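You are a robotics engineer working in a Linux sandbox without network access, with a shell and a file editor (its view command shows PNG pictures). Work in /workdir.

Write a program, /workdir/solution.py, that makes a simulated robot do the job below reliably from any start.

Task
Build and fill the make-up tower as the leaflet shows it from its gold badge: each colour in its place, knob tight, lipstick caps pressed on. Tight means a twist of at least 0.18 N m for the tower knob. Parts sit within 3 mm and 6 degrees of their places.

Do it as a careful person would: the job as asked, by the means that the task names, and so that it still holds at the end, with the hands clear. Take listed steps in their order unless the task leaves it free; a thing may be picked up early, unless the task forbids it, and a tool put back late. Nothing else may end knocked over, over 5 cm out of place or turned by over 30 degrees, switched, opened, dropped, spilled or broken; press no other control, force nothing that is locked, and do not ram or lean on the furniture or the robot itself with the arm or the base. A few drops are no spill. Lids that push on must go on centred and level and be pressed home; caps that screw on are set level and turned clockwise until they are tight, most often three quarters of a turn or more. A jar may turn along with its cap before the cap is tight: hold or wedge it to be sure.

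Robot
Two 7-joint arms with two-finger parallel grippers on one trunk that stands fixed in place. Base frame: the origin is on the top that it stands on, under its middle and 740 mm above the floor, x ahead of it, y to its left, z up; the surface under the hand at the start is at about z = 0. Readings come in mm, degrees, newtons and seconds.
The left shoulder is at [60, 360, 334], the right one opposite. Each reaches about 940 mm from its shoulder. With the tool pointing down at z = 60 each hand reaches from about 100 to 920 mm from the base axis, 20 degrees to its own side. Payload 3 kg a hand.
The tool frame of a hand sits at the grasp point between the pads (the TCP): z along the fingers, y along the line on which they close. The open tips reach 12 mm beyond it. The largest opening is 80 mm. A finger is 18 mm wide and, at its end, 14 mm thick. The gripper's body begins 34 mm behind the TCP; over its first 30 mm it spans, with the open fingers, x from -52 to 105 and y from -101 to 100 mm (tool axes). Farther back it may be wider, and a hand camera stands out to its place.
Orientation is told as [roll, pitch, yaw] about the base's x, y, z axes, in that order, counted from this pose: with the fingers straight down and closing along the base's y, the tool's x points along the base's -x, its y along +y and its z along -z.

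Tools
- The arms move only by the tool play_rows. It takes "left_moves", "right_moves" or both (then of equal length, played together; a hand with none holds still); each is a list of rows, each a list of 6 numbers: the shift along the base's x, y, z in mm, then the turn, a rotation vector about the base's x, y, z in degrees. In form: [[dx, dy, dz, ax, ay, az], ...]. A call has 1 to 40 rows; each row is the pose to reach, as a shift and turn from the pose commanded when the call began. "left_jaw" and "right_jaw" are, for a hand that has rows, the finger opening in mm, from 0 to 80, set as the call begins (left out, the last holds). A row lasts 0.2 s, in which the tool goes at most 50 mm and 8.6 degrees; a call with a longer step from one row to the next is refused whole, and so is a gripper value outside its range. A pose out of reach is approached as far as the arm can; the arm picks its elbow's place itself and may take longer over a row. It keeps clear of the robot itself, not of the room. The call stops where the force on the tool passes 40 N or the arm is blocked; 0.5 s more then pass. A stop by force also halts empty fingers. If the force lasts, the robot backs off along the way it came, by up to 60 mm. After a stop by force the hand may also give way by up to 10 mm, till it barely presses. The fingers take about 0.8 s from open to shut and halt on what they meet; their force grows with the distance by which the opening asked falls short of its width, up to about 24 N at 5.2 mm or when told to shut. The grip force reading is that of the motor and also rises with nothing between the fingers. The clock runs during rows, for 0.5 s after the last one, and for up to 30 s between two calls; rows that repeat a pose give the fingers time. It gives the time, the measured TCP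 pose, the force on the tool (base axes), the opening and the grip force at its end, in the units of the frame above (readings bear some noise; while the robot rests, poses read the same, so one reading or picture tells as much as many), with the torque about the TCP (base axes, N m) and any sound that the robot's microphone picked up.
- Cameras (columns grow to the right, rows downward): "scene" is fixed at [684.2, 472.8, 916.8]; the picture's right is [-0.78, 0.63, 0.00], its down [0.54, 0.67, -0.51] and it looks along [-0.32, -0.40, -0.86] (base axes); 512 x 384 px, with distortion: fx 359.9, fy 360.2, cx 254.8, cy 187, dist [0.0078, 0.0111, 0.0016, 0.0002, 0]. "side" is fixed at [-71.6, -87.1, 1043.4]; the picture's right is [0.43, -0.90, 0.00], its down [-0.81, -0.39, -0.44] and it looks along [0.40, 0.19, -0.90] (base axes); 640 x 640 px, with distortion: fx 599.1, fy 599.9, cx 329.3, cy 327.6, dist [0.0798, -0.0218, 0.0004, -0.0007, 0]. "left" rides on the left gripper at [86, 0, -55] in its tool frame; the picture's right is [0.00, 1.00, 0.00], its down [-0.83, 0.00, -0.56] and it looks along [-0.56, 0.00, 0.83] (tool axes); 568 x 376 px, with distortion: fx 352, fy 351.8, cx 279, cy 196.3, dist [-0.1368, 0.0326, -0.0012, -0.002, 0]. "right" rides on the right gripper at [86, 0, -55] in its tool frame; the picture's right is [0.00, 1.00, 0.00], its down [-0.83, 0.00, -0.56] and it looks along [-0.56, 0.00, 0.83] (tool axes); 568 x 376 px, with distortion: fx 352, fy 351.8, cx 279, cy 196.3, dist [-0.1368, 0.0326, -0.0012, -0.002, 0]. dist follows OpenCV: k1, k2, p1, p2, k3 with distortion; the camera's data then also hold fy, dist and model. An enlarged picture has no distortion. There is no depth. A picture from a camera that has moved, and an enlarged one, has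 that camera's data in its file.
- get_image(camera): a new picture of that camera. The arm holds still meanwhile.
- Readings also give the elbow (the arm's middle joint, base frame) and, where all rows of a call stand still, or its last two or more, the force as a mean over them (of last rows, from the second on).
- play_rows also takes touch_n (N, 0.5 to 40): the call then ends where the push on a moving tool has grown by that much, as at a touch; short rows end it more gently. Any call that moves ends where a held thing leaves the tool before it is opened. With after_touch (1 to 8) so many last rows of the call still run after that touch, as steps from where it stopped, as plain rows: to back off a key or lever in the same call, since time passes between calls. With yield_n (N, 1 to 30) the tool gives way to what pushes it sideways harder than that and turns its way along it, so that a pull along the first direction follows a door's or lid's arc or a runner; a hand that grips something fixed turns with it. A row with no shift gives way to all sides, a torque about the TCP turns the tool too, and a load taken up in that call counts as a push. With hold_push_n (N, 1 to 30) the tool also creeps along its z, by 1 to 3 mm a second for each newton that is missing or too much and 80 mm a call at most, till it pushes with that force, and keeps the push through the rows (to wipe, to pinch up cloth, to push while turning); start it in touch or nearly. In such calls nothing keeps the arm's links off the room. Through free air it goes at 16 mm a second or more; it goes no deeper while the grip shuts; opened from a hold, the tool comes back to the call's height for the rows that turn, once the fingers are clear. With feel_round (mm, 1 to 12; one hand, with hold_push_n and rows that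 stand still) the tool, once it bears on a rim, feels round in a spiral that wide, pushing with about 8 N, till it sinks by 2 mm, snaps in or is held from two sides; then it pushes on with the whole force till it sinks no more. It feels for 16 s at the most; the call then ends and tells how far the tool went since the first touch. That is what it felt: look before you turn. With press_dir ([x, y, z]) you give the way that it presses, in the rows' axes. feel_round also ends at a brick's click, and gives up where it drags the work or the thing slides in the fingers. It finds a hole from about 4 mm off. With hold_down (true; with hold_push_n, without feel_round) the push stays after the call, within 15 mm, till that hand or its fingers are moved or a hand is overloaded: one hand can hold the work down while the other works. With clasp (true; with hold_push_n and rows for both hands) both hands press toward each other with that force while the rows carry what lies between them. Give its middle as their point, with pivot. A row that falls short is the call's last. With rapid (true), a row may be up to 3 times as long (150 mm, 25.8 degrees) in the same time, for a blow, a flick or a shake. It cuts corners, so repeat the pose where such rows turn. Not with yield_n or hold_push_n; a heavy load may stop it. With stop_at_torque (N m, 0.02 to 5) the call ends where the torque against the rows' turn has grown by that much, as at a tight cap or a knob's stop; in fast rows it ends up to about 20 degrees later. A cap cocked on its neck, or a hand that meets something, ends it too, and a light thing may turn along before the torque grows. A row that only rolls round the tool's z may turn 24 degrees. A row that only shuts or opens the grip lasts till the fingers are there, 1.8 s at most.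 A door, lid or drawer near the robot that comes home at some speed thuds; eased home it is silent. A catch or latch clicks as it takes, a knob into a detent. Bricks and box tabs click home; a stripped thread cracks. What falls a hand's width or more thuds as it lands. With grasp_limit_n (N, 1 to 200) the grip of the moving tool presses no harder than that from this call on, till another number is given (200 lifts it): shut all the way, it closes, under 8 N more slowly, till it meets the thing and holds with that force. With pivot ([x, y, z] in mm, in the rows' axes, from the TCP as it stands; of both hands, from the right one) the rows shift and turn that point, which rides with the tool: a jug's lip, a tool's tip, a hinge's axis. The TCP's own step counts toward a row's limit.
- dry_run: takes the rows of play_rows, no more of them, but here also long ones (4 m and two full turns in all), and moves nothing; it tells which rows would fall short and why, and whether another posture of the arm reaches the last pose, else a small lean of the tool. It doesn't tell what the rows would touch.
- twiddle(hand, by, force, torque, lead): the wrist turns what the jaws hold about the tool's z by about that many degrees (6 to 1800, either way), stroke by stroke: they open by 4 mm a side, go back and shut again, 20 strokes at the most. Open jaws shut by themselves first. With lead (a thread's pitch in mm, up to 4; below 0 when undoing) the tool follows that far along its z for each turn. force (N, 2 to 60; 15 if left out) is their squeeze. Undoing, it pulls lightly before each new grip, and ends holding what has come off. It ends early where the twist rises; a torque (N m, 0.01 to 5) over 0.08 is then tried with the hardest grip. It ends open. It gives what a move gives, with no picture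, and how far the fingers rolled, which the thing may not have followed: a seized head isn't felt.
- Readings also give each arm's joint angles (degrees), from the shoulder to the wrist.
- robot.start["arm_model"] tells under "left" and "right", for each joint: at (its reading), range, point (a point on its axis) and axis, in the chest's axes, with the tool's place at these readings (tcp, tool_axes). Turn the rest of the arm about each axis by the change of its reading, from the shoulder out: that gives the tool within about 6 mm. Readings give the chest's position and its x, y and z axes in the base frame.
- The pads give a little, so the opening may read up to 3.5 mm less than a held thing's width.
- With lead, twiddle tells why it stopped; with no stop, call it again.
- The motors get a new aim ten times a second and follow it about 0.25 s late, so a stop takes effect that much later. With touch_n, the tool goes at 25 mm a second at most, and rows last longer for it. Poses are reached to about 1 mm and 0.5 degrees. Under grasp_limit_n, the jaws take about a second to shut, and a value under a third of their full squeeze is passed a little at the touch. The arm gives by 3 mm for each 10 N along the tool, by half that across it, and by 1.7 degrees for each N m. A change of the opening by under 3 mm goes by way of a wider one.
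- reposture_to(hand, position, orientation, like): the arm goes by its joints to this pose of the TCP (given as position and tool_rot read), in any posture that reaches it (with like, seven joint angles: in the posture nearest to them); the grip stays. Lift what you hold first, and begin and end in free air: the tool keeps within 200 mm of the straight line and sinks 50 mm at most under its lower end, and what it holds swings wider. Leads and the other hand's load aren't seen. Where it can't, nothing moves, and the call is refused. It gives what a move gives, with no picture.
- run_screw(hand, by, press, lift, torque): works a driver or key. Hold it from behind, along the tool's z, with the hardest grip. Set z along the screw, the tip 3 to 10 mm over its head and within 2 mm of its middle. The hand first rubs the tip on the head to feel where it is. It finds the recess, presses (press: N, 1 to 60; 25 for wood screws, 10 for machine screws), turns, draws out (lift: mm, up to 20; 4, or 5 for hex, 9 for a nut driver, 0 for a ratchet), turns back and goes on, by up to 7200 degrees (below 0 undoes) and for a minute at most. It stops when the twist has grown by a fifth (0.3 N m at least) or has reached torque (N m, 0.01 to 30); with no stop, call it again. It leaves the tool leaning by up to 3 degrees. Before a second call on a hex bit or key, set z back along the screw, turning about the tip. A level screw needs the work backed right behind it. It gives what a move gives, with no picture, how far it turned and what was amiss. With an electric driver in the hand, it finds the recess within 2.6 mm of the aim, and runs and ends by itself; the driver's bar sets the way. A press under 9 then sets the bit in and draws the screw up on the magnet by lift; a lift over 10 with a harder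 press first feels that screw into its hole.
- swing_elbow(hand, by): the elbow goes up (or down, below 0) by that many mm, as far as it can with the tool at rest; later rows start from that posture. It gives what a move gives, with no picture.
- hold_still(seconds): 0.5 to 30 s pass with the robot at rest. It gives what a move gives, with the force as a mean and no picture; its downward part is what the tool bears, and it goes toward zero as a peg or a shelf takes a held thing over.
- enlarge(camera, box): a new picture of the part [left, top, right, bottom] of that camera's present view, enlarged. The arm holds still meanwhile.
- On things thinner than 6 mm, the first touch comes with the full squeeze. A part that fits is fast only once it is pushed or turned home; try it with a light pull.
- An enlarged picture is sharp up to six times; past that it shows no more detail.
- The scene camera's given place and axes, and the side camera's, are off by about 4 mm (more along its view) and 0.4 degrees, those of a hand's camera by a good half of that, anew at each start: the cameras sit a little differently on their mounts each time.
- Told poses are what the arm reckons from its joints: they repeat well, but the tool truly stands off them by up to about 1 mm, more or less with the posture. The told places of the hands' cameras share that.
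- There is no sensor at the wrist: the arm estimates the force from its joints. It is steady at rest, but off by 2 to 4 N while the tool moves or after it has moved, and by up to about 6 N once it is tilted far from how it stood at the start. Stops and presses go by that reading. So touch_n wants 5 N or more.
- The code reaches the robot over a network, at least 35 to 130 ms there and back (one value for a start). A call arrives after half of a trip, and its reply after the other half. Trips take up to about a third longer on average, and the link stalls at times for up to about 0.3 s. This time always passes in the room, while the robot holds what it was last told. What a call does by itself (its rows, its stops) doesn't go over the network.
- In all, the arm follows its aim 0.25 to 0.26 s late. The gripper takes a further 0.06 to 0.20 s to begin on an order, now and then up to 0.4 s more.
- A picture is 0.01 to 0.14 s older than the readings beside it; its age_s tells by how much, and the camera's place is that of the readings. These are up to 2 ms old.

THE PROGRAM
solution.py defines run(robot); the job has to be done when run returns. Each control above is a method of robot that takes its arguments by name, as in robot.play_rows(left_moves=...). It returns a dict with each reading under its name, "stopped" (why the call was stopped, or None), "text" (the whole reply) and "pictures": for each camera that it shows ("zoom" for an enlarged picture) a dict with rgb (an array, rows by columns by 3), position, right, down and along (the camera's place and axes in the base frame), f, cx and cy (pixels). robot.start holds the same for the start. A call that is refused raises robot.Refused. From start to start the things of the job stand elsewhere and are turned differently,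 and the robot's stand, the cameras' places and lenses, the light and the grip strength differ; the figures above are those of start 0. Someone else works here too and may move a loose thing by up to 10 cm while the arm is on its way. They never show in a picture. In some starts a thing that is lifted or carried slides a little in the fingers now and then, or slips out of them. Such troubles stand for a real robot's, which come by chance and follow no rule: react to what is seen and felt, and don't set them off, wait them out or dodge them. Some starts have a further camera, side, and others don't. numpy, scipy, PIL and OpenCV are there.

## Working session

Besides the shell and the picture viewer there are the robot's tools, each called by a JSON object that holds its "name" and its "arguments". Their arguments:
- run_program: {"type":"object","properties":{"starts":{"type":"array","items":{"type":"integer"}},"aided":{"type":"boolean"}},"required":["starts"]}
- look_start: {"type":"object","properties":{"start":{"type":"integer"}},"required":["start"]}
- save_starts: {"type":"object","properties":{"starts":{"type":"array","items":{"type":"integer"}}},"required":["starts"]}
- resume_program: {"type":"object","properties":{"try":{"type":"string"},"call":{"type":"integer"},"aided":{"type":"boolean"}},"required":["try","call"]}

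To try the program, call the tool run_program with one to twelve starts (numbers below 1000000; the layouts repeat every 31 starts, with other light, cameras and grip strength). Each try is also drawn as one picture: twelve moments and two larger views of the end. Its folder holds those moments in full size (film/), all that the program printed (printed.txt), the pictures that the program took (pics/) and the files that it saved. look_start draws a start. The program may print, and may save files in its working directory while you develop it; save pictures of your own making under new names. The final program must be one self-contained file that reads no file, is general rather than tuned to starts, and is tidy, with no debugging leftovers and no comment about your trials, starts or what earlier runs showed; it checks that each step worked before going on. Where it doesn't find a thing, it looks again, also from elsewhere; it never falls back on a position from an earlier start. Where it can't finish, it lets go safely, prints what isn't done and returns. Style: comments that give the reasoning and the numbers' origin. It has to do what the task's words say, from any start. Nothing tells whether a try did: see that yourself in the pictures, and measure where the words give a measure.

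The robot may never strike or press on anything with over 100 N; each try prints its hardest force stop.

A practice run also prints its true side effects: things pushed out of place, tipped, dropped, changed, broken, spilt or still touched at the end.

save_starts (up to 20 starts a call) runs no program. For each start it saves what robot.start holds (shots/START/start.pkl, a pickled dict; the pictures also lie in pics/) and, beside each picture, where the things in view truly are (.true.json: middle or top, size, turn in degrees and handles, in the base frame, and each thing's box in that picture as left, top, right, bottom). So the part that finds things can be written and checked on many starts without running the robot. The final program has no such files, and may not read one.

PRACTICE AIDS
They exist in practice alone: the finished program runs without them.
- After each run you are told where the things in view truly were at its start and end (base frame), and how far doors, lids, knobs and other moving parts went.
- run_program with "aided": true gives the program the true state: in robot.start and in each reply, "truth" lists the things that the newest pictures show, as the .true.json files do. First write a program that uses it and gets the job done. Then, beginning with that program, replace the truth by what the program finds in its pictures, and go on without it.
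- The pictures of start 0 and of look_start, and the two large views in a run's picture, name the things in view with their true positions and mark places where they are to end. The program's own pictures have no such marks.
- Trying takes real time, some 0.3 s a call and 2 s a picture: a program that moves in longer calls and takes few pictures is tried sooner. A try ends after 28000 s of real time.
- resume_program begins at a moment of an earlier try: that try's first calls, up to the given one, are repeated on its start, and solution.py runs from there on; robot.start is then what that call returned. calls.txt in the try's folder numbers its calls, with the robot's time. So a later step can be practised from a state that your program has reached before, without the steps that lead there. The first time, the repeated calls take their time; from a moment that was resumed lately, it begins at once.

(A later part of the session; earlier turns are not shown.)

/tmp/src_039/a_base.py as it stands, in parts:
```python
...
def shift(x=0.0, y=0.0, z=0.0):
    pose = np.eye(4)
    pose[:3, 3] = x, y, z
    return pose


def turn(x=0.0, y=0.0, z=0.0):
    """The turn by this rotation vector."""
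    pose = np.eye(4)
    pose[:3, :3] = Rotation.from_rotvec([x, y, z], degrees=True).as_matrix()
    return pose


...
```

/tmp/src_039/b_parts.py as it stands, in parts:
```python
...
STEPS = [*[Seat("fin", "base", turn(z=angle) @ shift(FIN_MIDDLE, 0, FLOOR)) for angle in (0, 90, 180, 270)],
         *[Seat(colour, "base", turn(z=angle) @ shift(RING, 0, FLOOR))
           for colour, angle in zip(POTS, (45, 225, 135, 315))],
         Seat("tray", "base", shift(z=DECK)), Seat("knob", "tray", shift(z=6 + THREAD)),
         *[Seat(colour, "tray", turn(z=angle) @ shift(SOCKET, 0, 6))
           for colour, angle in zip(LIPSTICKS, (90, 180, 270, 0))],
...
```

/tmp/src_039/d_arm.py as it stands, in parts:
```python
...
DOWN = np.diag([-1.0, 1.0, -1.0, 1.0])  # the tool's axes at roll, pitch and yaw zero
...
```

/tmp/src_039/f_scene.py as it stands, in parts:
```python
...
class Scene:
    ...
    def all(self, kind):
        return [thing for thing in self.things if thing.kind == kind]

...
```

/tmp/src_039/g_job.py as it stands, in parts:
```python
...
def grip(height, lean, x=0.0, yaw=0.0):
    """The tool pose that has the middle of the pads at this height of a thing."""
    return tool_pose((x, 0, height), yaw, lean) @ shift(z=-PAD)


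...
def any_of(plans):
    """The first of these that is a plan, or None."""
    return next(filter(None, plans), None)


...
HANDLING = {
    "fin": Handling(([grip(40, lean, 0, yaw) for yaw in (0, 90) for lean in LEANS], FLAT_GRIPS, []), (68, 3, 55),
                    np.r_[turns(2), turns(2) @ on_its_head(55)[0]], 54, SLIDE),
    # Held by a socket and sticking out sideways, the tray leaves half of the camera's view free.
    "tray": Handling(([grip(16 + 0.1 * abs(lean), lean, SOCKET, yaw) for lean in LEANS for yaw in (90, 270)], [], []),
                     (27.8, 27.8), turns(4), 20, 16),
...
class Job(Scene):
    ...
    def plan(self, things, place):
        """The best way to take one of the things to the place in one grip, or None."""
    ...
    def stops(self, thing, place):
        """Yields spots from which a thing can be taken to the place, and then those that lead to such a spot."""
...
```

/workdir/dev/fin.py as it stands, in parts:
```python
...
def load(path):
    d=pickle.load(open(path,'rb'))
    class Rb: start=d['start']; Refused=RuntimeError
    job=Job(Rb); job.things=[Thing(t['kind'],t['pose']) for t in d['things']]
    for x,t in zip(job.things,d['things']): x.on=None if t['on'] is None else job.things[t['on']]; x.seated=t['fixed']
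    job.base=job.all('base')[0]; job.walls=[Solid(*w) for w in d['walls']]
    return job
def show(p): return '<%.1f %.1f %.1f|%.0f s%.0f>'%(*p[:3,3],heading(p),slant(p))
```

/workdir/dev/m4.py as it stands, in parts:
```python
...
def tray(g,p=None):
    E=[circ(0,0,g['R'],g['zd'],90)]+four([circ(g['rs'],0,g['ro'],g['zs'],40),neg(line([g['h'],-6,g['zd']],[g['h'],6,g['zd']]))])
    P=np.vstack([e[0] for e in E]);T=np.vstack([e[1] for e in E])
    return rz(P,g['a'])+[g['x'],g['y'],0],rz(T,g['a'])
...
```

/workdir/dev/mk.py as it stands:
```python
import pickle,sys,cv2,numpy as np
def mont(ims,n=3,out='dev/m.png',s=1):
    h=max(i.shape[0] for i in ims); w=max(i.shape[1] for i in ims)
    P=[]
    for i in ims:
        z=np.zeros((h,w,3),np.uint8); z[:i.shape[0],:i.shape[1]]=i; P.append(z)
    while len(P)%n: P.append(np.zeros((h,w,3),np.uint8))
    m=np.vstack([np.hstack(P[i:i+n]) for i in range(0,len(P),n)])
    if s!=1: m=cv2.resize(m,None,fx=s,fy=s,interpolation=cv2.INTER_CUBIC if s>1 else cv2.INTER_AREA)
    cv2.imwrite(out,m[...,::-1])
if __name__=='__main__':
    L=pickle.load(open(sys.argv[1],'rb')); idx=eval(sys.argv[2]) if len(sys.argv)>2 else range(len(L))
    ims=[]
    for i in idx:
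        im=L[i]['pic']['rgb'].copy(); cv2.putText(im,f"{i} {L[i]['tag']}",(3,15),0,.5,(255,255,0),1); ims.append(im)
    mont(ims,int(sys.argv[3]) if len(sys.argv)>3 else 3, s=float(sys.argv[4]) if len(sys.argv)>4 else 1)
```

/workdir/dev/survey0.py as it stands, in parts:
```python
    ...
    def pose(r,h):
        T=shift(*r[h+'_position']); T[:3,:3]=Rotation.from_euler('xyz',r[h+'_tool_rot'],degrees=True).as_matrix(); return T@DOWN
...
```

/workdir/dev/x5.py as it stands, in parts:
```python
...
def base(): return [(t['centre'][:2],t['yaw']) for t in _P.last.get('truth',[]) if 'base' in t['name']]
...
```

```bash
cd /workdir && cat dev/common.py | head -30; cat > dev/t80.py <<'E'
from fin import *
import time
job=load('/tmp/s204.pkl')
knob,=job.all('knob'); tray,=job.all('tray')
print(show(knob.pose), show(job.base.pose))
place=tray.pose@STEPS[9].offset
H=HANDLING['knob']
for leans in [(0,),(0,45),(0,30,45,-30),(0,20,45,-25)]:
    g=[x for x in H.grips[1][:10]]+[shift(z=18)@turn(x=side)@grip(3.5,l) for side in (90,-90) for l in leans]
    HANDLING['knob']=H._replace(grips=(H.grips[0],g,H.grips[2]))
    t=time.time()
    d=job.plan([knob],place)
    p=any_of(job.plan([knob],spot) for spot in job.stops(knob,place))
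    print(leans,d and d.cost,p and (p.cost,p.start.hand.name,p.start.opening,p.start.way,show(knob.pose@p.start.place@p.start.grip@DOWN)),time.time()-t)
E
cd dev && timeout 500 python3 t80.py
```

```text
import pickle, glob, sys, re, time
sys.path.insert(0,'/workdir/dev')
from mk import mont
import os
for f in ('a_base','b_parts','d_arm','c_vision','e_rig','f_scene','g_job'):
    if os.path.exists(f'/workdir/src/{f}.py'): exec(compile(open(f'/workdir/src/{f}.py').read(),f'/workdir/src/{f}.py','exec'))
def kind_of(name):
    for k in ('base','fin','tray','cap','knob'):
        if name.endswith(k): return k
    return name.split()[0]
def truth_things(T):
    out=[]
    for t in T:
        k=kind_of(t['name']); c=t['centre']
        out.append((k,shift(c[0],c[1],t['foot_top_z'][0])@turn(z=t['yaw']-(90 if k=='base' else 0))))
    return out
def read_pose(r,h):
    T=shift(*r[h+'_position']); T[:3,:3]=Rotation.from_euler('xyz',r[h+'_tool_rot'],degrees=True).as_matrix(); return T@DOWN
SURV={int(re.search(r'start(\d+)',f).group(1)):f for f in glob.glob('/workdir/runs/01[01]_start*/log.pkl')}
def note(*a): pass
<175.6 -317.5 12.8|-143 s90> <383.0 -11.0 0.0|178 s0>
(0,) None (np.float64(12.797626792065067), 'right', 50, array([0.56816241, 0.42094118, 0.70710678]), '<168.9 -300.1 17.7|37 s45>') 9.318501472473145
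(0, 45) None (np.float64(12.428494164019934), 'right', 50, array([0.56816241, 0.42094118, 0.70710678]), '<166.9 -301.5 18.8|37 s45>') 8.755456686019897
(0, 30, 45, -30) None (np.float64(12.352907331797635), 'right', 50, array([0.56816241, 0.42094118, 0.70710678]), '<167.6 -301.0 18.7|37 s45>') 8.48168158531189
(0, 20, 45, -25) None (np.float64(12.428494164019934), 'right', 50, array([0.56816241, 0.42094118, 0.70710678]), '<166.9 -301.5 18.8|37 s45>') 8.222087621688843
```

```bash
cd /workdir && grep -ln "204" dev/t7*.py; for f in $(grep -ln "204" dev/t7*.py); do echo "== $f"; cat $f; done; ls runs/039_start204 runs/039_start204/pics | head -30; cat src/e_rig.py
```

```text
dev/t76.py
dev/t77.py
== dev/t76.py
from fin import *
which=sys.argv[1]; F=Fin('039_start'+which); F.survey(); job=F.job
def seat(k):
    s=STEPS[k]; a,=job.all(s.anchor); t=[t for t in job.all(s.kind) if not t.seated][0]; t.pose,t.on,t.seated=a.pose@s.offset,a,True
if which=='204':
    job.base.pose=shift(383,-11)@turn(z=-182)
    for k in range(9): seat(k)
    job.things.remove(job.all('knob')[0])
    P=[F.pic(n) for n in (293,298,301,306,311)]
    f=job.candidates(Overview(P),'knob',rests('knob')); print([(round(s,2),show(p)) for s,p in f[:4]])
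    job.things.append(Thing('knob',f[0][1])); print(f[0][1].round(2)); save(job,9,F.st,'/tmp/s204.pkl',0)
else:
    job.base.pose=shift(300,150)@turn(z=-180)
    for k in (0,1,2): seat(k)
    job.things.remove([t for t in job.all('fin') if not t.seated][0])
    job.views_round=lambda *a: iter([F.pic(n) for n in (349,352,355)])
    (sc,t),=job.in_tower('fin'); print(sc,show(t.pose)); print(t.pose.round(2), carried(t.pose,[0,0,27.5])); job.things.append(t); save(job,3,F.st,'/tmp/s201.pkl',0)
print([(t.kind,show(t.pose)) for t in job.things])
== dev/t77.py
from fin import *
job=load('/tmp/s204.pkl'); t=job.all('knob')[0]; mid=carried(t.pose,[0,0,18]); print(mid)
for h in job.hands:
  for op in (34,40,50):
    for lean in (0,15,-15,30,-30,45,60):
        yaws=np.arange(0,360,15); tools=np.array([shift(*mid[:2])@grip(12.8+ (3 if lean else 0),lean,0,y) for y in yaws])
        for sl in (0,1):
            ways=-tools[:,:3,2] if sl else np.tile(UP,(len(tools),1))
            c=job.costs(h,tools,ways,op,t); g=job.gaps(tools,op,t)
            if np.isfinite(c).any() or (op==34 and h.name=='left' and not sl): print(h.name,op,lean,sl,{int(y):round(float(x),1) for y,x in zip(yaws,c) if np.isfinite(x)},'free',yaws[g>.5])
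runs/039_start204:
calls.txt
film
film.png
pics
printed.txt
solution.py

runs/039_start204/pics:
000_left.json
000_left.png
000_right.json
000_right.png
000_scene.json
000_scene.png
000_side.json
000_side.png
005_left.json
005_left.png
008_left.json
008_left.png
012_left.json
012_left.png
015_left.json
015_left.png
020_right.json
020_right.png
024_right.json
024_right.png
027_right.json


# ---------------------------------------------------------------- driving a hand

TRAVEL = 210.0  # the TCP's height on the way: a fin hangs 43 below it, and the full tower is 147 high
HOVER = 80.0  # this far over a thing the hand camera has it in the middle of its picture
EMPTY = 1.2  # a smaller opening holds nothing: a fin, the thinnest thing, reads 2.4
TABLE = box((-2000, 2000), (-2000, 2000), (-50, 0))


def raised(pose, height=TRAVEL):
    return shift(z=max(0, height - pose[2, 3])) @ pose


def paced(poses, step=45.0, angle=7.5):
    """Rows at an even pace along a string of poses. A row may go 50 mm and turn 8.6 degrees."""
    changes = np.array([difference(a, b) for a, b in zip(poses, poses[1:])])
    lengths = np.maximum(np.linalg.norm(changes[:, :3], axis=1) / step, np.linalg.norm(changes[:, 3:], axis=1) / angle)
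    ends = np.cumsum(lengths + 1e-9)
    marks = np.linspace(0, ends[-1], int(ends[-1]) + 2)[1:]
    legs = np.minimum(np.searchsorted(ends, marks), len(ends) - 1)
    return [nudged(poses[k + 1], changes[k] * (mark - ends[k]) / (lengths[k] + 1e-9)) for k, mark in zip(legs, marks)]


def spaced(start, end, step):
    """Even steps from one number to another, both included."""
    return np.linspace(start, end, int(np.ceil(abs(end - start) / step)) + 1)


class Hand:
    """One arm with its gripper, its camera and what it holds."""

    def __init__(self, robot, name):
        chest = shift(*robot.start["chest position"])
        chest[:3, :3] = np.array(robot.start["chest axes"]).T
        self.robot, self.name, self.arm = robot, name, Arm(robot.start["arm_model"][name], chest)
        self.side = 1 if name == "left" else -1
        self.mount = np.eye(4)  # how the camera sits off its told place
        self.greys, self.offsets = [], []
        self.load = self.held = None  # the thing in the fingers, and its pose in the tool frame
        # High up before its own shoulder, a hand is out of the other one's way.
        self.rest = tool_pose((360, 410 * self.side, 560), 0)
        self.resting = self.bulk(self.arm.posture(self.rest))
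        self.clear = tool_pose((400, 120 * self.side, 440), 0)  # far from the walls, the post and the table
        self.trail = []  # the way back from where it went last
        self.aim, self.readings = np.eye(4), 0
        self.read(robot.start)

    def read(self, reply):
        """Takes in the readings. The arm repeats more finely than they tell, so its aim follows their mean."""
        self.pose = shift(*reply[self.name + "_position"])
        self.pose[:3, :3] = Rotation.from_euler("xyz", reply[self.name + "_tool_rot"], degrees=True).as_matrix()
        self.pose = self.pose @ DOWN
        self.joints = np.array(reply[self.name + "_joint angles"], float)
        self.width = reply[self.name + "_width"]
        self.force, self.torque = (np.array(reply[self.name + key]) for key in ("_force", "_ft_torque"))
        off = difference(self.aim, self.pose)
        lost = reply["stopped"] or np.linalg.norm(off[:3]) > 2.5 or np.linalg.norm(off[3:]) > 1.5
        self.readings = 1 if lost else min(self.readings + 1, 6)
        self.aim = nudged(self.aim, off / self.readings)
        if self.load and self.width < EMPTY:
            dropped, self.load = self.load, None
            dropped.pose = self.pose @ self.held
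            note("DROPPED", dropped.kind, dropped.pose, reply["stopped"], reply.get("heard"))
            raise Lost(dropped)
        if self.load:
            self.load.pose = self.pose @ self.held

    def rows(self, poses):
        """Past half a turn a rotation vector flips over, but the robot wants it carried on."""
        rows = np.array([difference(self.aim, pose) for pose in poses])
        for before, spin in zip(rows[:, 3:], rows[1:, 3:]):
            spin[:] = min(spin, spin - 360 * unit(spin), key=lambda same: np.linalg.norm(same - before))
        return rows

    def play(self, poses, jaw=None, **options):
        """Goes through the poses and tells why it stopped, if it did."""
        if jaw is not None:
            options[self.name + "_jaw"] = float(jaw)
        while poses:
            # A call has 40 rows at most, and its rotation vectors have to stay under half a turn.
            turns = np.array([np.linalg.norm(difference(self.aim, pose)[3:]) for pose in poses[:40]])
            count = np.argmax(np.r_[turns, 180] > 160)
            reply = self.robot.play_rows(**{self.name + "_moves": self.rows(poses[:count]).tolist()}, **options)
            self.aim, poses = poses[count - 1], poses[count:]
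            self.read(reply)
            if reply["stopped"]:
                return reply["stopped"]
            poses = poses and paced([self.aim, poses[0]], 48, 8.2) + poses[1:]
            options.pop(self.name + "_jaw", None)
        return None

    def press(self, poses, **options):
        """Like play, against something that the arm gives way to: its aim stays where it was sent."""
        stopped = self.play(poses, **options)
        self.aim = self.aim if stopped else poses[-1]
        return stopped

    def line(self, *goals, step=45.0, **options):
        """Straight from goal to goal."""
        legs = zip([self.aim, *goals], goals)
        return self.play([pose for leg in legs for pose in paced(leg, step)], **options)

    def jaws(self, opening, **options):
        self.play([self.aim], opening, **options)

    def can_follow(self, poses):
        """Whether the robot itself finds all of these poses in reach."""
        rows = self.rows(poses)[::-max(3, len(poses) // 39 + 1)][::-1]
        return "fall short" not in self.robot.dry_run(**{self.name + "_moves": rows.tolist()})["text"]

    def is_at(self, pose, margin):
        return np.abs(difference(self.pose, pose)).max() < margin

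    def twisted(self):
        """How far the joints have wandered from the elbow-up posture, which they do over many moves."""
        return np.abs(self.joints - self.arm.posture(self.pose))[:6].max()

    def untwist(self):
        """Goes to the resting pose joint by joint."""
        with suppress(self.robot.Refused):
            reply = self.robot.reposture_to(hand=self.name, position=self.rest[:3, 3].tolist(), orientation=[0, 0, 0],
                                            like=self.arm.posture(self.rest).tolist())
            note("UNTWIST", self.name, self.joints, reply[self.name + "_joint angles"], reply["stopped"])
            self.aim = self.rest
            self.read(reply)

    def steady_torque(self):
        """The mean of a few readings at rest; a single one is off by about 0.05 N m."""
        torques = []
        for _ in range(4):
            self.read(self.robot.hold_still(seconds=0.5))
            torques.append(self.torque)
        note("torques", np.array(torques)[:, 2])
        return np.mean(torques, 0)

    def bulk(self, joints):
        """The arm as solids, for the other one to keep off."""
        centres, radii = self.arm.balls(joints[None], beads((0, 0, -30), (0, 0, -200), 3, 105))
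        return [cylinder(r, z - r, z + r, None, x, y) for (x, y, z), r in zip(centres[0], radii)] + self.arm.foot

    def look(self):
        """A new picture. The colour cast belongs to the camera, the brightness to each picture."""
        data = self.robot.get_image(camera=self.name)["pictures"][self.name]
        grey = table_grey(data["rgb"])
        self.greys.append(grey / grey.mean())
        # The cast is taken from the first pictures, which show mostly table.
        grey = np.median(self.greys[:5], 0) * grey.mean()
        # The camera's told place is steadier than the readings, but stands off them by a fixed shift.
        tool = camera_pose(data) @ inverse(CAMERA)
        self.offsets.append(self.pose[:3, 3] - tool[:3, 3])
        self.pose = shift(*np.mean(self.offsets, 0)) @ tool
        if self.load:
            self.load.pose = self.pose @ self.held
        half = self.width / 2
        fingers = [solid for side in (-1, 1)
                   for solid in (box((-10.5, 10.5), (side * (half - 1.5), side * (half + 15)), (-7, 11)),
                                 box((-12, 12), (side * (half + 2), side * (half + 28)), (-40, -5)))]
        riders = placed(self.pose, fingers) + (self.load.solids() if self.load else [])
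        return Picture(data, grey, self.pose @ CAMERA @ self.mount, riders)

    def calibrate(self, pictures):
        """Finds the camera's true place on its mount from the open fingers, and corrects the pictures.

        The black pads show two sure edges: the tip, and the seam to the white finger. Their places
        are means over many pictures. The unpainted boxes keep all other edges out of the fit.
        """
        pads, fingers = [], []
        for side in (-1, 1):
            inner, groove, seam, outer = side * (self.width / 2 + np.array([0, 3.5, 9.4, 14]))
            pads.append(box((0, 9), (groove, seam), (-3, 9.3), "pad"))
            fingers += [box((0, 9), (seam, outer), (-3, 9.3), "white"), box((-9, 9.1), (inner, groove), (-3, 9.4)),
                        box((-9, 9.1), (inner, outer), (-9, -3))]
        changes = []
        for picture in pictures:
            tool, bare = picture.camera @ inverse(CAMERA), picture.without(len(picture.riders))
            mount = fit([bare], pads, tool, placed(tool, fingers), (0,) * 6, reaches=(7, 4, 2, 1, 0.7),
                        camera_spread=(2, 2, 3, 0.1, 0.1, 0.15))[1]
            changes.append(difference(np.eye(4), mount))
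        self.mount = nudged(np.eye(4), np.median(changes, 0))
        for picture in pictures:
            picture.camera = picture.camera @ self.mount


def camera_at(position, yaw, lean):
    """The tool pose that has the hand camera at this position."""
    return tool_pose(position, yaw, lean) @ shift(*-CAMERA[:3, 3])
```

```bash
cd /workdir && sed -n 1,452p src/f_scene.py
```

```text
# ---------------------------------------------------------------- keeping track of the things

class Thing:
    """Something on the table, in a hand, or on another thing: in the fin rack or in the tower."""

    def __init__(self, kind, pose, on=None):
        self.kind, self.pose, self.shape, self.on = kind, pose, SHAPES[kind], on
        self.seated, self.tries = False, 0  # the tries to seat it count from when it last stood on the table

    def solids(self):
        return placed(self.pose, self.shape)

    def root(self):
        return self.on.root() if self.on else self


# What to look for, plain things first: each hides its part of the pictures from the later ones.
# `period` is the turn after which it looks the same; `least` lies between the matches of the thing
# itself and those of its look-alikes.
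Sought = namedtuple("Sought", "count paint period least")
SOUGHT = {"tray": Sought(1, "white", 90, 0.25), "fin rack": Sought(1, "fin", 180, 0.25),
          "wooden rack": Sought(1, "wood", 180, 0.6), **{colour: Sought(1, colour, 0, 0.4) for colour in POTS[1:]},
          **{colour: Sought(1, colour, 0, 0.12) for colour in LIPSTICKS[::-1]},
          "knob": Sought(1, "gold", 0, 0.3), "cap": Sought(4, "gold", 0, 0.35), "black": Sought(1, "black", 0, 0.5),
          "fin": Sought(4, "fin", 180, 0.25), "base": Sought(1, "white", 90, 0.2)}
LIKELY, GOOD, SURE = 0.3, 0.44, 0.55  # in close pictures a fallen thing matches by 0.47 or more, a look-alike by less
GROOVES = [shift(0, 34 * k, 4) for k in (-1.5, -0.5, 0.5, 1.5)]
FULL_RACK = SHAPES["fin rack"] + [solid for groove in GROOVES for solid in placed(groove, SHAPES["fin"])]
# Camera position, yaw and lean for the left hand; with their mirror images they cover the table.
VIEWS = [((240, 420, 450), 0, 40), ((440, 350, 480), 0, 34), ((400, 30, 480), 0, 24),
         ((230, 110, 450), 0, 38), ((250, 170, 430), -10, 62)]
OTHER_VIEWS = [((420, 520, 430), 30, 30), ((480, 200, 430), 0, 10), ((330, 60, 400), -40, 34),
               ((200, 130, 380), 30, 55), ((260, 560, 400), -20, 40)]


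def rests(kind):
    """Sets of poses in which a thing may rest on the table: standing, and after a fall."""
    return [[turn(z=yaw) for yaw in range(0, SOUGHT[kind].period or 1, 4)], *FALLEN.get(kind, [])]


def wall(side, width):
    """A wall may stand 125 beyond the table's end; 35 of that are kept spare."""
    return box((-2000, 2000), (side * (width + 90), side * 2000), (0, 2000))


class Scene:
    """The two hands and all that is known to be round them."""

    def __init__(self, robot):
        self.hands = [Hand(robot, name) for name in HANDS]
        self.things, self.base, self.setbacks = [], None, (Trouble, robot.Refused)
        self.walls = [wall(side, NARROWEST) for side in (-1, 1)]
        self.refused, self.blocked = [], []  # hands and poses that didn't work out, or where something was in the way
        self.doubted = []  # things that weren't where they were thought to be

    def all(self, kind):
        return [thing for thing in self.things if thing.kind == kind]

    def others(self, *skipped):
        """The solids that stand on the table."""
        skipped = [*skipped, *[hand.load for hand in self.hands]]
        return [*POST, *[solid for hand in self.hands for solid in hand.arm.foot],
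                *[solid for thing in self.things if thing not in skipped for solid in thing.solids()]]

    def other(self, hand):
        return self.hands[hand is self.hands[0]]

    # ------------------------------------------------------------ moving through free air

    def gaps(self, tools, opening, skipped):
        """How near the gripper comes to anything at each tool pose, up to 12."""
        balls = hand_balls(opening)
        centres = balls[:, :3] @ tools[..., :3, :3].swapaxes(-1, -2) + tools[..., None, :3, 3]
        return clearance(centres, balls[:, 3], [TABLE, *self.walls, *self.others(skipped)], 12)

    def costs(self, hand, tools, ways, opening, skipped=None):
        """For each tool pose, how awkward it is to come down to it along its way; inf if it can't be done."""
        costs = np.full(len(tools), np.inf)
        stations = np.repeat(tools[:, None], 7, 1)
        stations[..., :3, 3] += np.array([0, 10, 22, 36, 55, HOVER, HOVER])[:, None] * ways[:, None]
        stations[:, -1, 2, 3] = np.maximum(stations[:, -1, 2, 3], TRAVEL)
        gaps, balls = self.gaps(stations, opening, skipped).min(1), hand_balls(opening)
        free = (gaps > 0.5) & (np.linalg.norm(tools[:, :2, 3] - hand.arm.shoulder[:2], axis=1) < 900)
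        for other, tool in self.refused + self.blocked:
            free &= (other is not hand) | (np.abs(tools - tool)[:, :3].max(1) > [0.1, 0.1, 0.1, 8]).any(1)
        if free.any():
            poses = stations[free][:, [0, -2, -1]].reshape(-1, 4, 4)
            joints, reached = hand.arm.solve(poses, hand.arm.seeds(poses), 25)
            centres, radii = hand.arm.balls(joints, balls[balls[:, 3] > 20])
            tall = POST[-1:] + [solid for leaflet in self.all("leaflet") for solid in leaflet.solids()]
            low = [TABLE, *[solid for thing in self.things if thing is not hand.load for solid in thing.solids()]]
            room = np.min([clearance(centres[:, FOREARM:], radii[FOREARM:], self.other(hand).resting, 70) - 20,
                           clearance(centres[:, FOREARM:], radii[FOREARM:], tall, 50),
                           clearance(centres[:, FOREARM:HAND], radii[FOREARM:HAND], low, 50) - 3,
                           clearance(centres[:, UPPER_ARM:], radii[UPPER_ARM:], self.walls, 70) - 10], 0)
            slack = np.where(reached & (room > 10), hand.arm.slack(joints), -np.inf).reshape(-1, 3).min(1)
            rolled = np.ptp(joints[:, 6].reshape(-1, 3), axis=1) > 90
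            swung = np.abs(joints[:, 2]).reshape(-1, 3).max(1)  # the robot may swing its elbow the other way
            costs[free] = (10 / gaps[free] + np.maximum(20 - slack, 0) / 8 + np.where(rolled, np.inf, swung / 20)
                           + np.maximum(40 - room.reshape(-1, 3).min(1), 0) / 15)
        return costs

    def route(self, hand, goal):
        """Rows up, across and down to the goal, if there is a way."""
        arm, ends = hand.arm, np.array([raised(hand.aim), raised(goal)])
        # Detours lead through the open space before the shoulder, or up and away from the post at either end.
        poses = np.array([*ends, tool_pose((380, 280 * hand.side, 380), 0),
                          *[shift(x, 100 * hand.side, 150) @ pose for pose in ends for x in (0, 80)]])
        (start, end, home, *aside), reached = arm.solve(poses, arm.seeds(poses))
        start[6] += 360 * round((hand.joints[6] - start[6]) / 360)
        vias = [[]] + [[np.r_[q, (start[6] + end[6]) * share / 2 + home[6] * (1 - share)]]
                       for q in (home[:6], (start + end + home)[:6] / 3) for share in (1, 0.5)]
        vias += [[np.r_[home[:6], start[6]], np.r_[home[:6], end[6]]], *np.array(aside)[reached[3:], None]]
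        tall = POST + self.other(hand).bulk(self.other(hand).joints)
        solids, balls = self.others() + tall, hand_balls(80)
        step = 28 if hand.load else 45  # what slips out at speed flies far
        up, down, best = paced([hand.aim, ends[0]], step), paced([ends[1], goal], step), (-np.inf, [])
        for via in vias * int(reached[1]):
            # The tool goes as if the joints turned evenly, which keeps them in range.
            knots = [start, *via, end]
            joints = np.vstack([np.linspace(a, b, 40) for a, b in zip(knots, knots[1:])])
            across = paced([ends[0], *map(raised, arm.tool(joints[1:-1])), ends[1]], step)
            centres, radii = arm.balls(arm.track(hand.joints, up + across)[len(up) - 1:], balls)
            gaps = np.min([clearance(centres[:, HAND:], radii[HAND:], solids),
                           clearance(centres[:, FOREARM + 1:HAND], radii[FOREARM + 1:HAND], tall),
                           clearance(centres[:, UPPER_ARM:], radii[UPPER_ARM:], self.walls) + 10], 0)
            # The ends may be close to something; the way between them should be no closer.
            spare = gaps.min() - min(25, gaps[0] - 2, gaps[-1] - 2)
            if spare > best[0] and gaps.min() > min(3, gaps[0] - 3):
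                best = spare, up + across + down
            if best[0] >= 0:
                break
        return best[1]

    def way_to(self, hand, goal, then=()):
        """The rows to the goal, once the robot has agreed to them and to the further poses."""
        self.park(self.other(hand))
        if not hand.load and hand.twisted() > 75:
            self.park(hand)
        for first in (True, False):
            rows = self.route(hand, goal)
            if rows and hand.can_follow([*rows, *then]):
                return rows
            # It may still get there from its resting posture. With a load, that long way is the last resort.
            if not first or hand.load and rows or not self.park(hand):
                self.refused.append((hand, [goal, *then][-1]))
                raise OutOfReach(f"the {hand.name} hand has no way there")

    def go(self, hand, goal, then=()):
        rows = self.way_to(hand, goal, then)
        hand.trail = [pose for pose in rows[::-1] if pose[2, 3] > TRAVEL - 1]
        stopped = hand.play(rows, None if hand.load else 80)
        if stopped or not hand.is_at(goal, 6):
            self.blocked.append((hand, [goal, *then][-1]))
            raise Trouble(f"the {hand.name} hand didn't arrive ({stopped})")

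    def park(self, hand):
        """Brings a hand to its resting pose and posture, and tells whether it had to move."""
        if hand.is_at(hand.rest, 10) and hand.twisted() < 20:
            return False
        for retrace in (True, False):
            # Where the elbow would swing out to a wall, the hand only gets clear, and goes on joint by joint.
            if rows := self.route(hand, hand.rest) or self.route(hand, hand.clear):
                hand.play(rows)
                break
            # Out of a corner it gets by the way that it came.
            hand.play(paced([hand.aim, raised(hand.aim), *hand.trail]) if retrace else
                      paced([hand.aim, raised(hand.aim, 320)]))
        hand.trail = []
        if not hand.is_at(hand.rest, 10) or hand.twisted() >= 20:
            hand.untwist()
        return True

    # ------------------------------------------------------------ looking

    def overview(self, hand, views):
        views = np.array([camera_at((x, y * hand.side, z), yaw * hand.side, lean) for (x, y, z), yaw, lean in views])
        pictures = []
        for view in views[np.isfinite(self.costs(hand, views, np.zeros((len(views), 3)), 80))]:
            with suppress(OutOfReach):
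                self.go(hand, view)
                pictures.append(hand.look())
        return pictures

    def views_round(self, pose, height, suits=lambda eye: True):
        """Yields pictures of a place from ever new sides, for as long as they are asked for."""
        scales, yaws = np.array(list(itertools.product((1, 1.5), range(0, 360, 30)))).T
        views = np.array([shift(*pose[:2, 3]) @ turn(z=yaw) @ camera_at((-190 * scale, 0, height * scale), 0, 0)
                          for scale, yaw in zip(scales, yaws)])
        costs = np.array([self.costs(hand, views, np.zeros((len(views), 3)), 80) for hand in self.hands])
        costs[(costs > 4) | [not suits((view @ CAMERA)[:3, 3]) for view in views]] = np.inf
        costs += 6 * scales + [[9 * bool(hand.load)] for hand in self.hands]
        while np.isfinite(costs).any():
            h, k = np.unravel_index(costs.argmin(), costs.shape)
            costs[h, k] = np.inf
            with suppress(OutOfReach):
                self.go(self.hands[h], views[k])
                angles = np.abs((yaws - yaws[k] + 180) % 360 - 180)
                costs += np.where(angles > 0, np.maximum(90 - angles, 0) / 15, np.inf)
                costs[1 - h] += 1
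                yield self.hands[h].look()

    def ever_wider(self, pose):
        """Yields sets of pictures: round the place, if one is given, and then of the whole table."""
        if pose is not None:
            yield list(itertools.islice(self.views_round(pose, 320), 3))
        for views in (VIEWS, OTHER_VIEWS):
            yield [picture for hand in self.hands for picture in self.overview(hand, views)]

    def survey(self):
        """Finds the leaflet and the walls, which are in the arms' way, then the base and all loose things."""
        pictures = []
        for views in (VIEWS, OTHER_VIEWS):
            for hand in self.hands:
                new = self.overview(hand, views)
                if views is VIEWS:
                    hand.calibrate(new)
                pictures += new
            overview = Overview(pictures)
            leaflet = overview.leaflet()
            self.things = [] if leaflet is None else [Thing("leaflet", leaflet)]
            self.walls = [wall(side, overview.width(side)) for side in (-1, 1)]
            # Another wall stands 180 behind the leaflet's foot.
            self.walls += [box((thing.pose[0, 3] + 145, 2000), (-2000, 2000), (0, 2000)) for thing in self.things]
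            found = overview.find(SHAPES["base"][:2], "white", [np.eye(4)], self.others(), 3)
            note("base", leaflet, found)
            if self.things and found and found[0][0] > SOUGHT["base"].least:
                self.base = Thing("base", found[0][1])
                self.things.append(self.base)
                self.find_standing(pictures)
                return pictures
        raise Trouble("the base wasn't found" if self.things else "the leaflet wasn't found")

    def outfit(self, thing):
        """The shape of a thing with its fins or lipsticks, whose colours give sure edges, and all other solids."""
        parts = [thing] + [part for part in self.things if part.on is thing and part.kind in ("fin", *LIPSTICKS)]
        return [solid for part in parts for solid in placed(inverse(thing.pose), part.solids())], self.others(*parts)

    def whole(self, root):
        """The shape of a thing with all that is on it, and all other solids."""
        parts = [thing for thing in self.things if thing.root() is root]
        return [solid for part in parts for solid in placed(inverse(root.pose), part.solids())], self.others(*parts)

    def find_badge(self, earlier):
        """Turns the base's frame to the badge, which is outside the rim in line with a slot. Tells if it was seen."""
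        base, pose, pictures, found = self.base, self.base.pose, [], None
        shape, others = self.whole(base)
        patch = np.array([turn(z=angle)[:3, 0] * 88 + [0, 0, z] for angle in range(-7, 8, 2) for z in (8, 12, 16)])
        for picture in self.views_round(base.pose, 225):
            pictures.append(picture)
            if len(pictures) < 2:
                continue
            pose = fit(pictures, base.shape[:2], base.pose, others, reaches=(8, 4, 2))[0]
            pose = settle(pictures[-3:], shape, [pose @ turn(z=yaw) for yaw in range(-45, 45, 3)], 2, others, 2)
            gold = [[], [], [], []]
            for k, view in itertools.product(range(4), [*earlier, *pictures]):
                points = carried(pose @ turn(z=90 * k), patch)
                shown = view.shows(points, others + placed(pose, shape))
                if unit(view.camera[:3, 3] - points[0]) @ (pose @ turn(z=90 * k))[:3, 0] > 0.2 and shown.mean() > 0.4:
                    gold[k].append(likeness(view.at(view.pixels(points[shown])[None]), "gold").mean())
            # The badge shows as 0.6 or more and the bare rim as next to nothing. A side that no picture
            # shows counts as between them, so that it is taken in the end if the other three are bare.
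            scores = [max(side, default=0.3) for side in gold]
            note("badge", pose, scores, match(pictures, shape, pose, others))
            second, best = sorted(scores)[-2:]
            found = pose @ turn(z=90 * np.argmax(scores)) if best > second + 0.2 else None
            if found is not None and best > 0.5:
                break
        self.move(base, pose if found is None else found)
        return found is not None

    def candidates(self, overview, kind, rests):
        """Scores and poses of the likeliest places of one more such thing, the best first."""
        shape, paint = FULL_RACK if kind == "fin rack" else SHAPES[kind], SOUGHT[kind].paint
        tries = 10 if paint in ("gold", "black") else 4  # these have many look-alikes
        found = [item for poses in rests for item in overview.find(shape, paint, poses, self.others(), tries)]
        return sorted(found, key=lambda item: -item[0])

    def is_new(self, kind, pose):
        known = [solid for thing in self.all(kind) for solid in thing.solids()]
        return clearance(carried(pose, [[0, 0, 18]]), np.zeros(1), known) > 5

    def find_standing(self, pictures):
        """Adds all the things that these pictures show standing on the table."""
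        overview = Overview(pictures)
        for kind, sought in SOUGHT.items():
            found = self.candidates(overview, kind, rests(kind)[:1]) if len(self.all(kind)) < sought.count else []
            note(kind, found[:sought.count + 2])
            for score, pose in found:
                if score > sought.least and len(self.all(kind)) < sought.count and self.is_new(kind, pose):
                    self.things.append(Thing(kind, pose))
                    if kind == "fin rack":
                        self.things += [Thing("fin", pose @ groove, self.things[-1]) for groove in GROOVES]

    def examine(self, thing):
        """How well two close looks from different sides bear out a thing on the table. They also tell how it rests."""
        pictures, others = list(itertools.islice(self.views_round(thing.pose, 225), 2)), self.others(thing)
        spot = shift(*carried(thing.pose, [0, 0, height_of(thing.kind) / 2])[:2])
        found = [settle(pictures, thing.shape, [spot @ pose for pose in poses], 14, others, 2)
                 for poses in rests(thing.kind)]
        scores = [match(pictures, thing.shape, pose, others, SOUGHT[thing.kind].paint) or 0 for pose in found]
        note("examine", thing.kind, thing.pose, len(pictures), found, scores)
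        thing.pose = found[np.argmax(scores)]
        return max(scores)

    def doubt(self, kind, pose):
        """What is taken off the score of a find at a place where the same has been a mistake before."""
        return 0.15 * sum(thing.kind == kind and alike(thing.pose, pose) for thing in self.doubted)

    def on_table(self, kind, pictures, tried):
        """Yields scores and things: whatever might be one more of this kind gets a close look, if it hasn't had one."""
        found = sorted(self.candidates(Overview(pictures), kind, rests(kind)),
                       key=lambda item: self.doubt(kind, item[1]) - item[0])
        note(kind, found[:4])
        for score, pose in found[:4]:
            if score > 0.7 * SOUGHT[kind].least and all(apart(pose, other) > 25 for other in tried):
                tried.append(pose)
                if (score := self.examine(thing := Thing(kind, pose))) > LIKELY and self.is_new(kind, thing.pose):
                    yield score, thing
                else:
                    self.doubted.append(Thing(kind, pose))

    def in_tower(self, kind):
        """Yields score and thing if one has fallen into the tower. It is sought at its seats and by its colour."""
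        shape, others, paint = SHAPES[kind], self.others(), SOUGHT[kind].paint
        pictures = list(itertools.islice(self.views_round(self.base.pose, 260), 3))
        middle = shift(z=height_of(kind) / 2)
        places = [anchor.pose @ seat.offset @ middle for seat in STEPS for anchor in self.all(seat.anchor)
                  if seat.kind == kind and self.is_new(kind, anchor.pose @ seat.offset)]
        points = carried(self.base.pose, np.vstack([disc(80, 4) + [0, 0, z] for z in range(24, 130, 4)]))
        points = points[clearance(points[:, None], np.zeros(1), others, 10) > 4]
        votes = sum(picture.strange(points, paint, others) for picture in pictures)
        places.append(shift(*points[np.argmax(votes)]) @ turn(z=heading(self.base.pose)))
        found = [tumble(pictures, shape, place, middle, others) for place in places]
        scores = [(match(pictures, shape, pose, others, paint) or 0)
                  * (min(pose[2, 3], (pose @ middle @ middle)[2, 3]) > FLOOR - 3) for pose in found]
        note("in tower", kind, [inverse(self.base.pose) @ p for p in places], votes.max(), found, scores)
        if max(scores) > LIKELY:
            yield max(scores), Thing(kind, found[np.argmax(scores)], self.base)

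    def look_for(self, kind, near=None):
        """Looks till one more thing of this kind is known: near a place, in the tower, and all over the table."""
        tried, best, found = [], -np.inf, None
        # What went missing on the table will hardly be in the tower, so for that the whole table comes first.
        tower_turn = int(near is not None and near[2, 3] < 40 and apart(near, self.base.pose) > 100)
        for number, pictures in enumerate(self.ever_wider(near)):
            for score, thing in itertools.chain(self.on_table(kind, pictures, tried),
                                                self.in_tower(kind) if number == tower_turn else ()):
                if (score := score - self.doubt(kind, thing.pose)) > best:
                    best, found = score, thing
                if best > SURE:
                    break
            if best > GOOD:
                break
        if not found:
            raise Trouble(f"the {NAMES.get(kind, kind)} wasn't found")
        self.things.append(found)
        if kind == "cap":
            self.find_mouth(found)

    def find_mouth(self, cap):
        """Turns a cap's pose end for end, if need be. Its closed end shades smoothly, its mouth is streaked."""
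        def facing(eye):
            return unit(eye - carried(cap.pose, [0, 0, 18.5])) @ cap.pose[:3, 2]

        patch = disc(7, 1)
        smooth = np.array([patch[:, 0] ** a * patch[:, 1] ** b for a in range(3) for b in range(3 - a)]).T
        for picture in self.views_round(cap.pose, 225, lambda eye: abs(facing(eye)) > 0.5):
            cap.pose, score = self.locate(cap, [picture], 6)
            closed = facing(picture.camera[:3, 3]) > 0
            points = carried(cap.pose, patch + [0, 0, 37 * closed])
            if score > SOUGHT["cap"].least and picture.shows(points, self.others(cap)).all():
                shades = np.log(picture.at(picture.pixels(points)[None])[0].mean(-1) + 0.03)
                streaks = np.std(shades - smooth @ np.linalg.lstsq(smooth, shades, rcond=None)[0])
                note("mouth", cap.pose, closed, streaks)
                if closed == (streaks > 0.08):  # the closed end gives up to 0.04, the mouth 0.2 and more
                    cap.pose = cap.pose @ on_its_head(37)[0]
                return

    def follow(self, root, pictures):
        """Finds the tower or the fin rack, with all that is on it, up to 100 mm from its place. Tells if it did."""
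        (shape, others), pose = self.whole(root), root.pose
        # What shows of it changes on the way, hence the steps.
        for radius, step, yaws in ((115, 5, range(-40, 41, 10)), (30, 3, range(-45, 46, 5))):
            pose = search(pictures, shape, [pose @ turn(z=yaw) for yaw in yaws], disc(radius, step), others, step)
        pose = settle(pictures, shape, [pose], 6, others)
        score = match(pictures, shape, pose, others) or 0
        note("again", root.kind, difference(root.pose, pose), score)
        if score > SOUGHT[root.kind].least:
            self.move(root, pose)
        return score > SOUGHT[root.kind].least

    def find_again(self, lost):
        """Finds a thing that isn't where it was, by itself or with what it is on."""
        root = lost.root()
        if root.kind in ("base", "fin rack"):
            before = root.pose
            for pictures in self.ever_wider(root.pose):
                if self.follow(root, pictures := nearest(pictures, root.pose, 3)) or root is not self.base:
                    break
            else:
                raise Trouble("the tower wasn't found again")
            if root is self.base and np.abs(difference(before, root.pose)).max() > 5:
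                self.find_badge(pictures)  # its four sides are alike
            sought = SOUGHT[lost.kind]
            score = match(pictures, lost.shape, lost.pose, self.others(lost), sought.paint) or 0
            note("still there", lost.kind, score)
            if lost is root or any(thing.on is lost for thing in self.things) or score > sought.least:
                return
        self.things.remove(lost)
        self.doubted.append(lost)
        self.look_for(lost.kind, lost.pose)

    def locate(self, thing, pictures, radius, rise=0.6, whole=False):
        """The thing's pose near the known one, and how well the newest picture shows it there."""
        shape, others = self.whole(thing) if whole else self.outfit(thing)
        yaws = (0, -5, 5, -10, 10) if radius > 5 and (SOUGHT[thing.kind].period or lies(thing.pose)) else (0,)
        poses = [nudged(thing.pose, np.r_[np.zeros(5), yaw]) for yaw in yaws]
        in_groove = thing.on in self.all("fin rack")  # where a fin may lean by up to 10 degrees
        if in_groove and radius > 5:
            poses = [upright(pose) @ turn(x=lean) for pose in poses for lean in (0, -4, 4, -8, 8)]
        # The arm's own error in height, up to 1 mm, would shift what it sees aslant; so the height is fitted too.
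        pose = settle(pictures, shape, poses, radius, others, 1.5, (10, 10, rise, 3 * in_groove, 0, 5))
        score = match(pictures[-1:], shape, pose, others, thing.kind != "fin rack" and SOUGHT[thing.kind].paint) or 0
        note("locate" if rise < 1 else "sits", thing.kind, difference(thing.pose, pose), score)
        pose[2, 3] = thing.pose[2, 3]
        return pose, score

    def confirm(self, thing, pictures, radius):
        """Brings the pose of a thing, or of the tower that it is part of, up to date."""
        in_tower = thing is self.base or thing.seated
        if in_tower and radius > 5:  # a white part by itself may also match when it is turned
            self.move(self.base, self.locate(self.base, pictures, radius, whole=True)[0])
        pose, score = self.locate(thing, pictures, 1 if in_tower else radius)
        self.move(thing, pose)
        # From straight above a thing matches less well, but there are no look-alikes to tell it from any more.
        least = min(SOUGHT[thing.kind].least * (1 if radius > 5 else 0.6), 0.3)
        if in_tower:
            # Even in the hand's shade the tower matches by 0.19, and at a wrong place by 0.11 at the most.
            shape, others = self.whole(self.base)
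            score, least = match(pictures[-1:], shape, self.base.pose, others) or 0, 0.14
            note("tower", score)
        if score < least:
            raise Lost(thing)

    def move(self, thing, pose):
        """What is loose on another thing moves by itself; all else with what it is on, and what is on it."""
        change, loose = pose @ inverse(thing.pose), thing.on and not thing.seated
        for part in [thing] if loose else [part for part in self.things if part.root() is thing.root()]:
            part.pose = change @ part.pose
```

```bash
cd /workdir && python3 - <<'E'
import glob,json,os,numpy as np
fs=sorted(glob.glob('runs/039_start204/pics/*.json'),key=lambda f:int(os.path.basename(f).split('_')[0]))
for f in fs:
    n=int(os.path.basename(f).split('_')[0])
    if n>=235 and n<520:
        d=json.load(open(f)); p=np.array(d['position']); a=np.array(d['along']); t=p-a*p[2]/a[2]
        print(os.path.basename(f)[:-5],p.round(0),'->',t[:2].round(0))
E
sed -n 240,470p runs/039_start204/calls.txt | awk '{printf "%s:%s:%s  ", $1,$2,substr($4,1,4)}' | fold -w 200
```

```text
238_right [151.   3. 196.] -> [171.  40.]
240_right [153.   3. 168.] -> [170.  35.]
246_right [386. -13. 184.] -> [358.  16.]
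248_right [387. -14. 156.] -> [363.  10.]
254_right [387. -14. 209.] -> [355.  19.]
262_left [489. 229. 155.] -> [575. 288.]
264_left [490. 230. 127.] -> [561. 278.]
271_left [297.  31. 215.] -> [443.  26.]
273_left [297.  31. 186.] -> [424.  26.]
278_left [297.  31. 223.] -> [449.  27.]
283_left [ 227. -288.  186.] -> [ 196. -306.]
285_left [ 213. -299.  166.] -> [ 185. -316.]
293_left [354. -90. 320.] -> [ 245. -279.]
298_right [ 425. -348.  319.] -> [ 237. -239.]
301_right [ 119. -500.  480.] -> [ 280. -220.]
306_left [316. -73. 338.] -> [ 201. -272.]
311_right [ 423. -460.  337.] -> [ 225. -346.]
318_left [317. -72. 338.] -> [ 202. -271.]
322_right [ 424. -460.  338.] -> [ 225. -345.]
326_left [ 270. -153.  320.] -> [ 162. -344.]
331_right [ 424. -460.  479.] -> [ 138. -296.]
335_right [ -69. -460.  480.] -> [ 211. -295.]
341_left [317. -72. 338.] -> [ 202. -271.]
345_right [ 424. -460.  337.] -> [ 224. -345.]
352_left [317. -72. 338.] -> [ 201. -272.]
356_right [ 423. -459.  337.] -> [ 224. -345.]
360_left [ 270. -154.  320.] -> [ 159. -343.]
365_right [ 423. -460.  479.] -> [ 139. -295.]
369_right [ -69. -461.  480.] -> [ 213. -296.]
374_left [318. -72. 338.] -> [ 203. -269.]
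379_right [ 423. -460.  337.] -> [ 224. -345.]
386_left [318. -72. 338.] -> [ 202. -273.]
390_right [ 424. -460.  337.] -> [ 222. -346.]
394_left [ 270. -154.  320.] -> [ 161. -343.]
398_right [ 423. -460.  479.] -> [ 140. -295.]
403_right [ -70. -460.  480.] -> [ 214. -296.]
408_left [ 256. -135.  226.] -> [ 179. -269.]
412_right [ 410. -441.  338.] -> [ 211. -327.]
416_left [238. 420. 450.] -> [193. 419.]
420_left [439. 350. 480.] -> [440. 350.]
423_left [398.  29. 480.] -> [484.  32.]
426_left [228. 110. 450.] -> [200. 110.]
429_left [248. 170. 430.] -> [ 26. 208.]
433_right [ 240. -420.  450.] -> [ 194. -419.]
436_right [ 441. -350.  480.] -> [ 442. -350.]
439_right [400. -30. 480.] -> [486. -31.]
442_right [ 230. -110.  450.] -> [ 200. -109.]
445_right [ 250. -170.  430.] -> [  26. -210.]
449_right [ 479. -175.  260.] -> [389. -22.]
453_right [219.  84. 259.] -> [371.  -5.]
457_right [548.  84. 260.] -> [394.  -5.]
460_right [ 478. -175.  320.] -> [370.  13.]
464_right [220.  84. 320.] -> [409. -24.]
468_right [548.  84. 320.] -> [359. -25.]
471_right [ 478. -175.  320.] -> [369.  14.]
474_right [219.  84. 319.] -> [407. -26.]
480_right [548.  84. 320.] -> [359. -25.]
483_right [ 428. -154.  320.] -> [428.  64.]
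486_right [239.  36. 320.] -> [456.  36.]
490_right [618.  36. 320.] -> [401.  35.]
496_left [306. -69. 338.] -> [ 192. -266.]
501_right [ 413. -456.  337.] -> [ 213. -342.]
504_right [ 478. -175.  260.] -> [389. -23.]
507_right [219.  83. 261.] -> [371.  -5.]
511_right [548.  83. 260.] -> [394.  -5.]
516_left [238. 420. 450.] -> [193. 420.]
519_left [438. 350. 481.] -> [438. 350.]
240:423.4:play  241:425.0:play  242:426.9:play  243:428.1:play  244:428.2:get_  245:429.6:dry_  246:429.8:dry_  247:433.0:play  248:433.1:get_  249:434.5:play  250:434.7:get_  251:437.6:play  252:438.
8:play  253:440.5:play  254:440.7:dry_  255:442.9:play  256:443.1:dry_  257:448.9:play  258:449.1:get_  259:453.6:play  260:453.8:dry_  261:459.8:play  262:460.0:get_  263:460.2:dry_  264:463.9:play  
265:464.0:get_  266:469.0:play  267:470.7:repo  268:470.9:dry_  269:475.4:play  270:475.5:get_  271:480.1:play  272:480.3:dry_  273:485.6:play  274:485.7:get_  275:492.9:dry_  276:498.2:play  277:498.
4:dry_  278:528.5:dry_  279:532.9:play  280:533.0:get_  281:537.5:play  282:537.7:dry_  283:543.0:play  284:543.1:get_  285:548.8:play  286:548.9:dry_  287:553.8:play  288:553.9:get_  289:558.8:play  
290:559.0:dry_  291:564.2:play  292:564.4:get_  293:569.6:play  294:569.9:dry_  295:575.6:play  296:575.8:get_  297:582.2:play  298:585.8:repo  299:585.9:dry_  300:590.5:play  301:590.6:get_  302:595.
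1:play  303:595.3:dry_  304:600.5:play  305:600.7:get_  306:608.4:dry_  307:613.7:play  308:613.9:dry_  309:644.0:dry_  310:648.5:play  311:648.6:get_  312:653.1:play  313:653.3:dry_  314:658.5:play  
315:658.7:get_  316:664.3:play  317:664.5:dry_  318:669.4:play  319:669.5:get_  320:674.4:play  321:674.5:dry_  322:679.6:play  323:679.7:get_  324:685.0:play  325:685.3:dry_  326:691.1:play  327:691.
2:get_  328:697.9:play  329:701.5:repo  330:701.6:dry_  331:706.3:play  332:706.4:get_  333:711.0:play  334:711.2:dry_  335:716.4:play  336:716.5:get_  337:724.8:dry_  338:730.1:play  339:730.3:dry_  
340:760.4:dry_  341:764.8:play  342:765.0:get_  343:769.4:play  344:769.6:dry_  345:774.7:play  346:774.8:get_  347:780.6:play  348:780.8:dry_  349:785.7:play  350:785.8:get_  351:790.7:play  352:790.
9:dry_  353:796.1:play  354:796.2:get_  355:801.5:play  356:801.8:dry_  357:807.6:play  358:807.7:get_  359:815.1:play  360:818.7:repo  361:818.9:dry_  362:823.9:play  363:824.0:get_  364:828.9:play  
365:829.1:dry_  366:834.3:play  367:834.5:get_  368:840.3:play  369:840.5:dry_  370:842.7:play  371:842.8:get_  372:843.0:dry_  373:845.2:play  374:845.6:get_  375:845.8:dry_  376:848.4:play  377:848.
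6:get_  378:848.8:dry_  379:850.8:play  380:850.9:get_  381:851.1:dry_  382:853.0:play  383:853.1:get_  384:856.0:play  385:856.2:dry_  386:858.4:play  387:858.5:get_  388:858.7:dry_  389:860.9:play  
390:861.0:get_  391:861.2:dry_  392:864.0:play  393:864.1:get_  394:864.5:dry_  395:866.5:play  396:866.7:get_  397:866.9:dry_  398:868.7:play  399:868.9:get_  400:879.1:play  401:880.1:dry_  402:884.
4:play  403:884.6:get_  404:884.8:dry_  405:890.1:play  406:890.2:get_  407:890.4:dry_  408:895.5:play  409:898.8:play  410:898.9:get_  411:929.1:dry_  412:932.7:play  413:932.9:get_  414:933.0:dry_  
415:938.3:play  416:938.4:get_  417:938.6:dry_  418:943.7:play  419:946.7:play  420:946.9:get_  421:976.6:dry_  422:980.0:play  423:980.1:get_  424:980.3:dry_  425:985.5:play  426:985.8:get_  427:989.
8:play  428:989.9:dry_  429:995.3:play  430:997.5:play  431:997.7:get_  432:1008.5:dry_  433:1012.9:play  434:1013.1:get_  435:1013.2:dry_  436:1016.9:play  437:1017.0:get_  438:1017.2:dry_  439:1022.
4:play  440:1023.9:play  441:1024.0:get_  442:1030.2:play  443:1031.6:play  444:1033.2:repo  445:1033.4:dry_  446:1037.8:play  447:1038.0:get_  448:1042.5:play  449:1042.7:dry_  450:1047.7:play  451:1
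047.8:get_  452:1048.4:dry_  453:1051.2:play  454:1051.3:get_  455:1051.5:dry_  456:1056.7:play  457:1056.8:get_  458:1057.0:dry_  459:1062.1:play  460:1065.1:play  461:1065.2:get_  462:1079.5:play  4
63:1081.8:play  464:1082.0:dry_  465:1084.2:play  466:1084.3:get_  467:1084.5:dry_  468:1087.5:play  469:1087.7:get_  470:1087.8:dry_  
```

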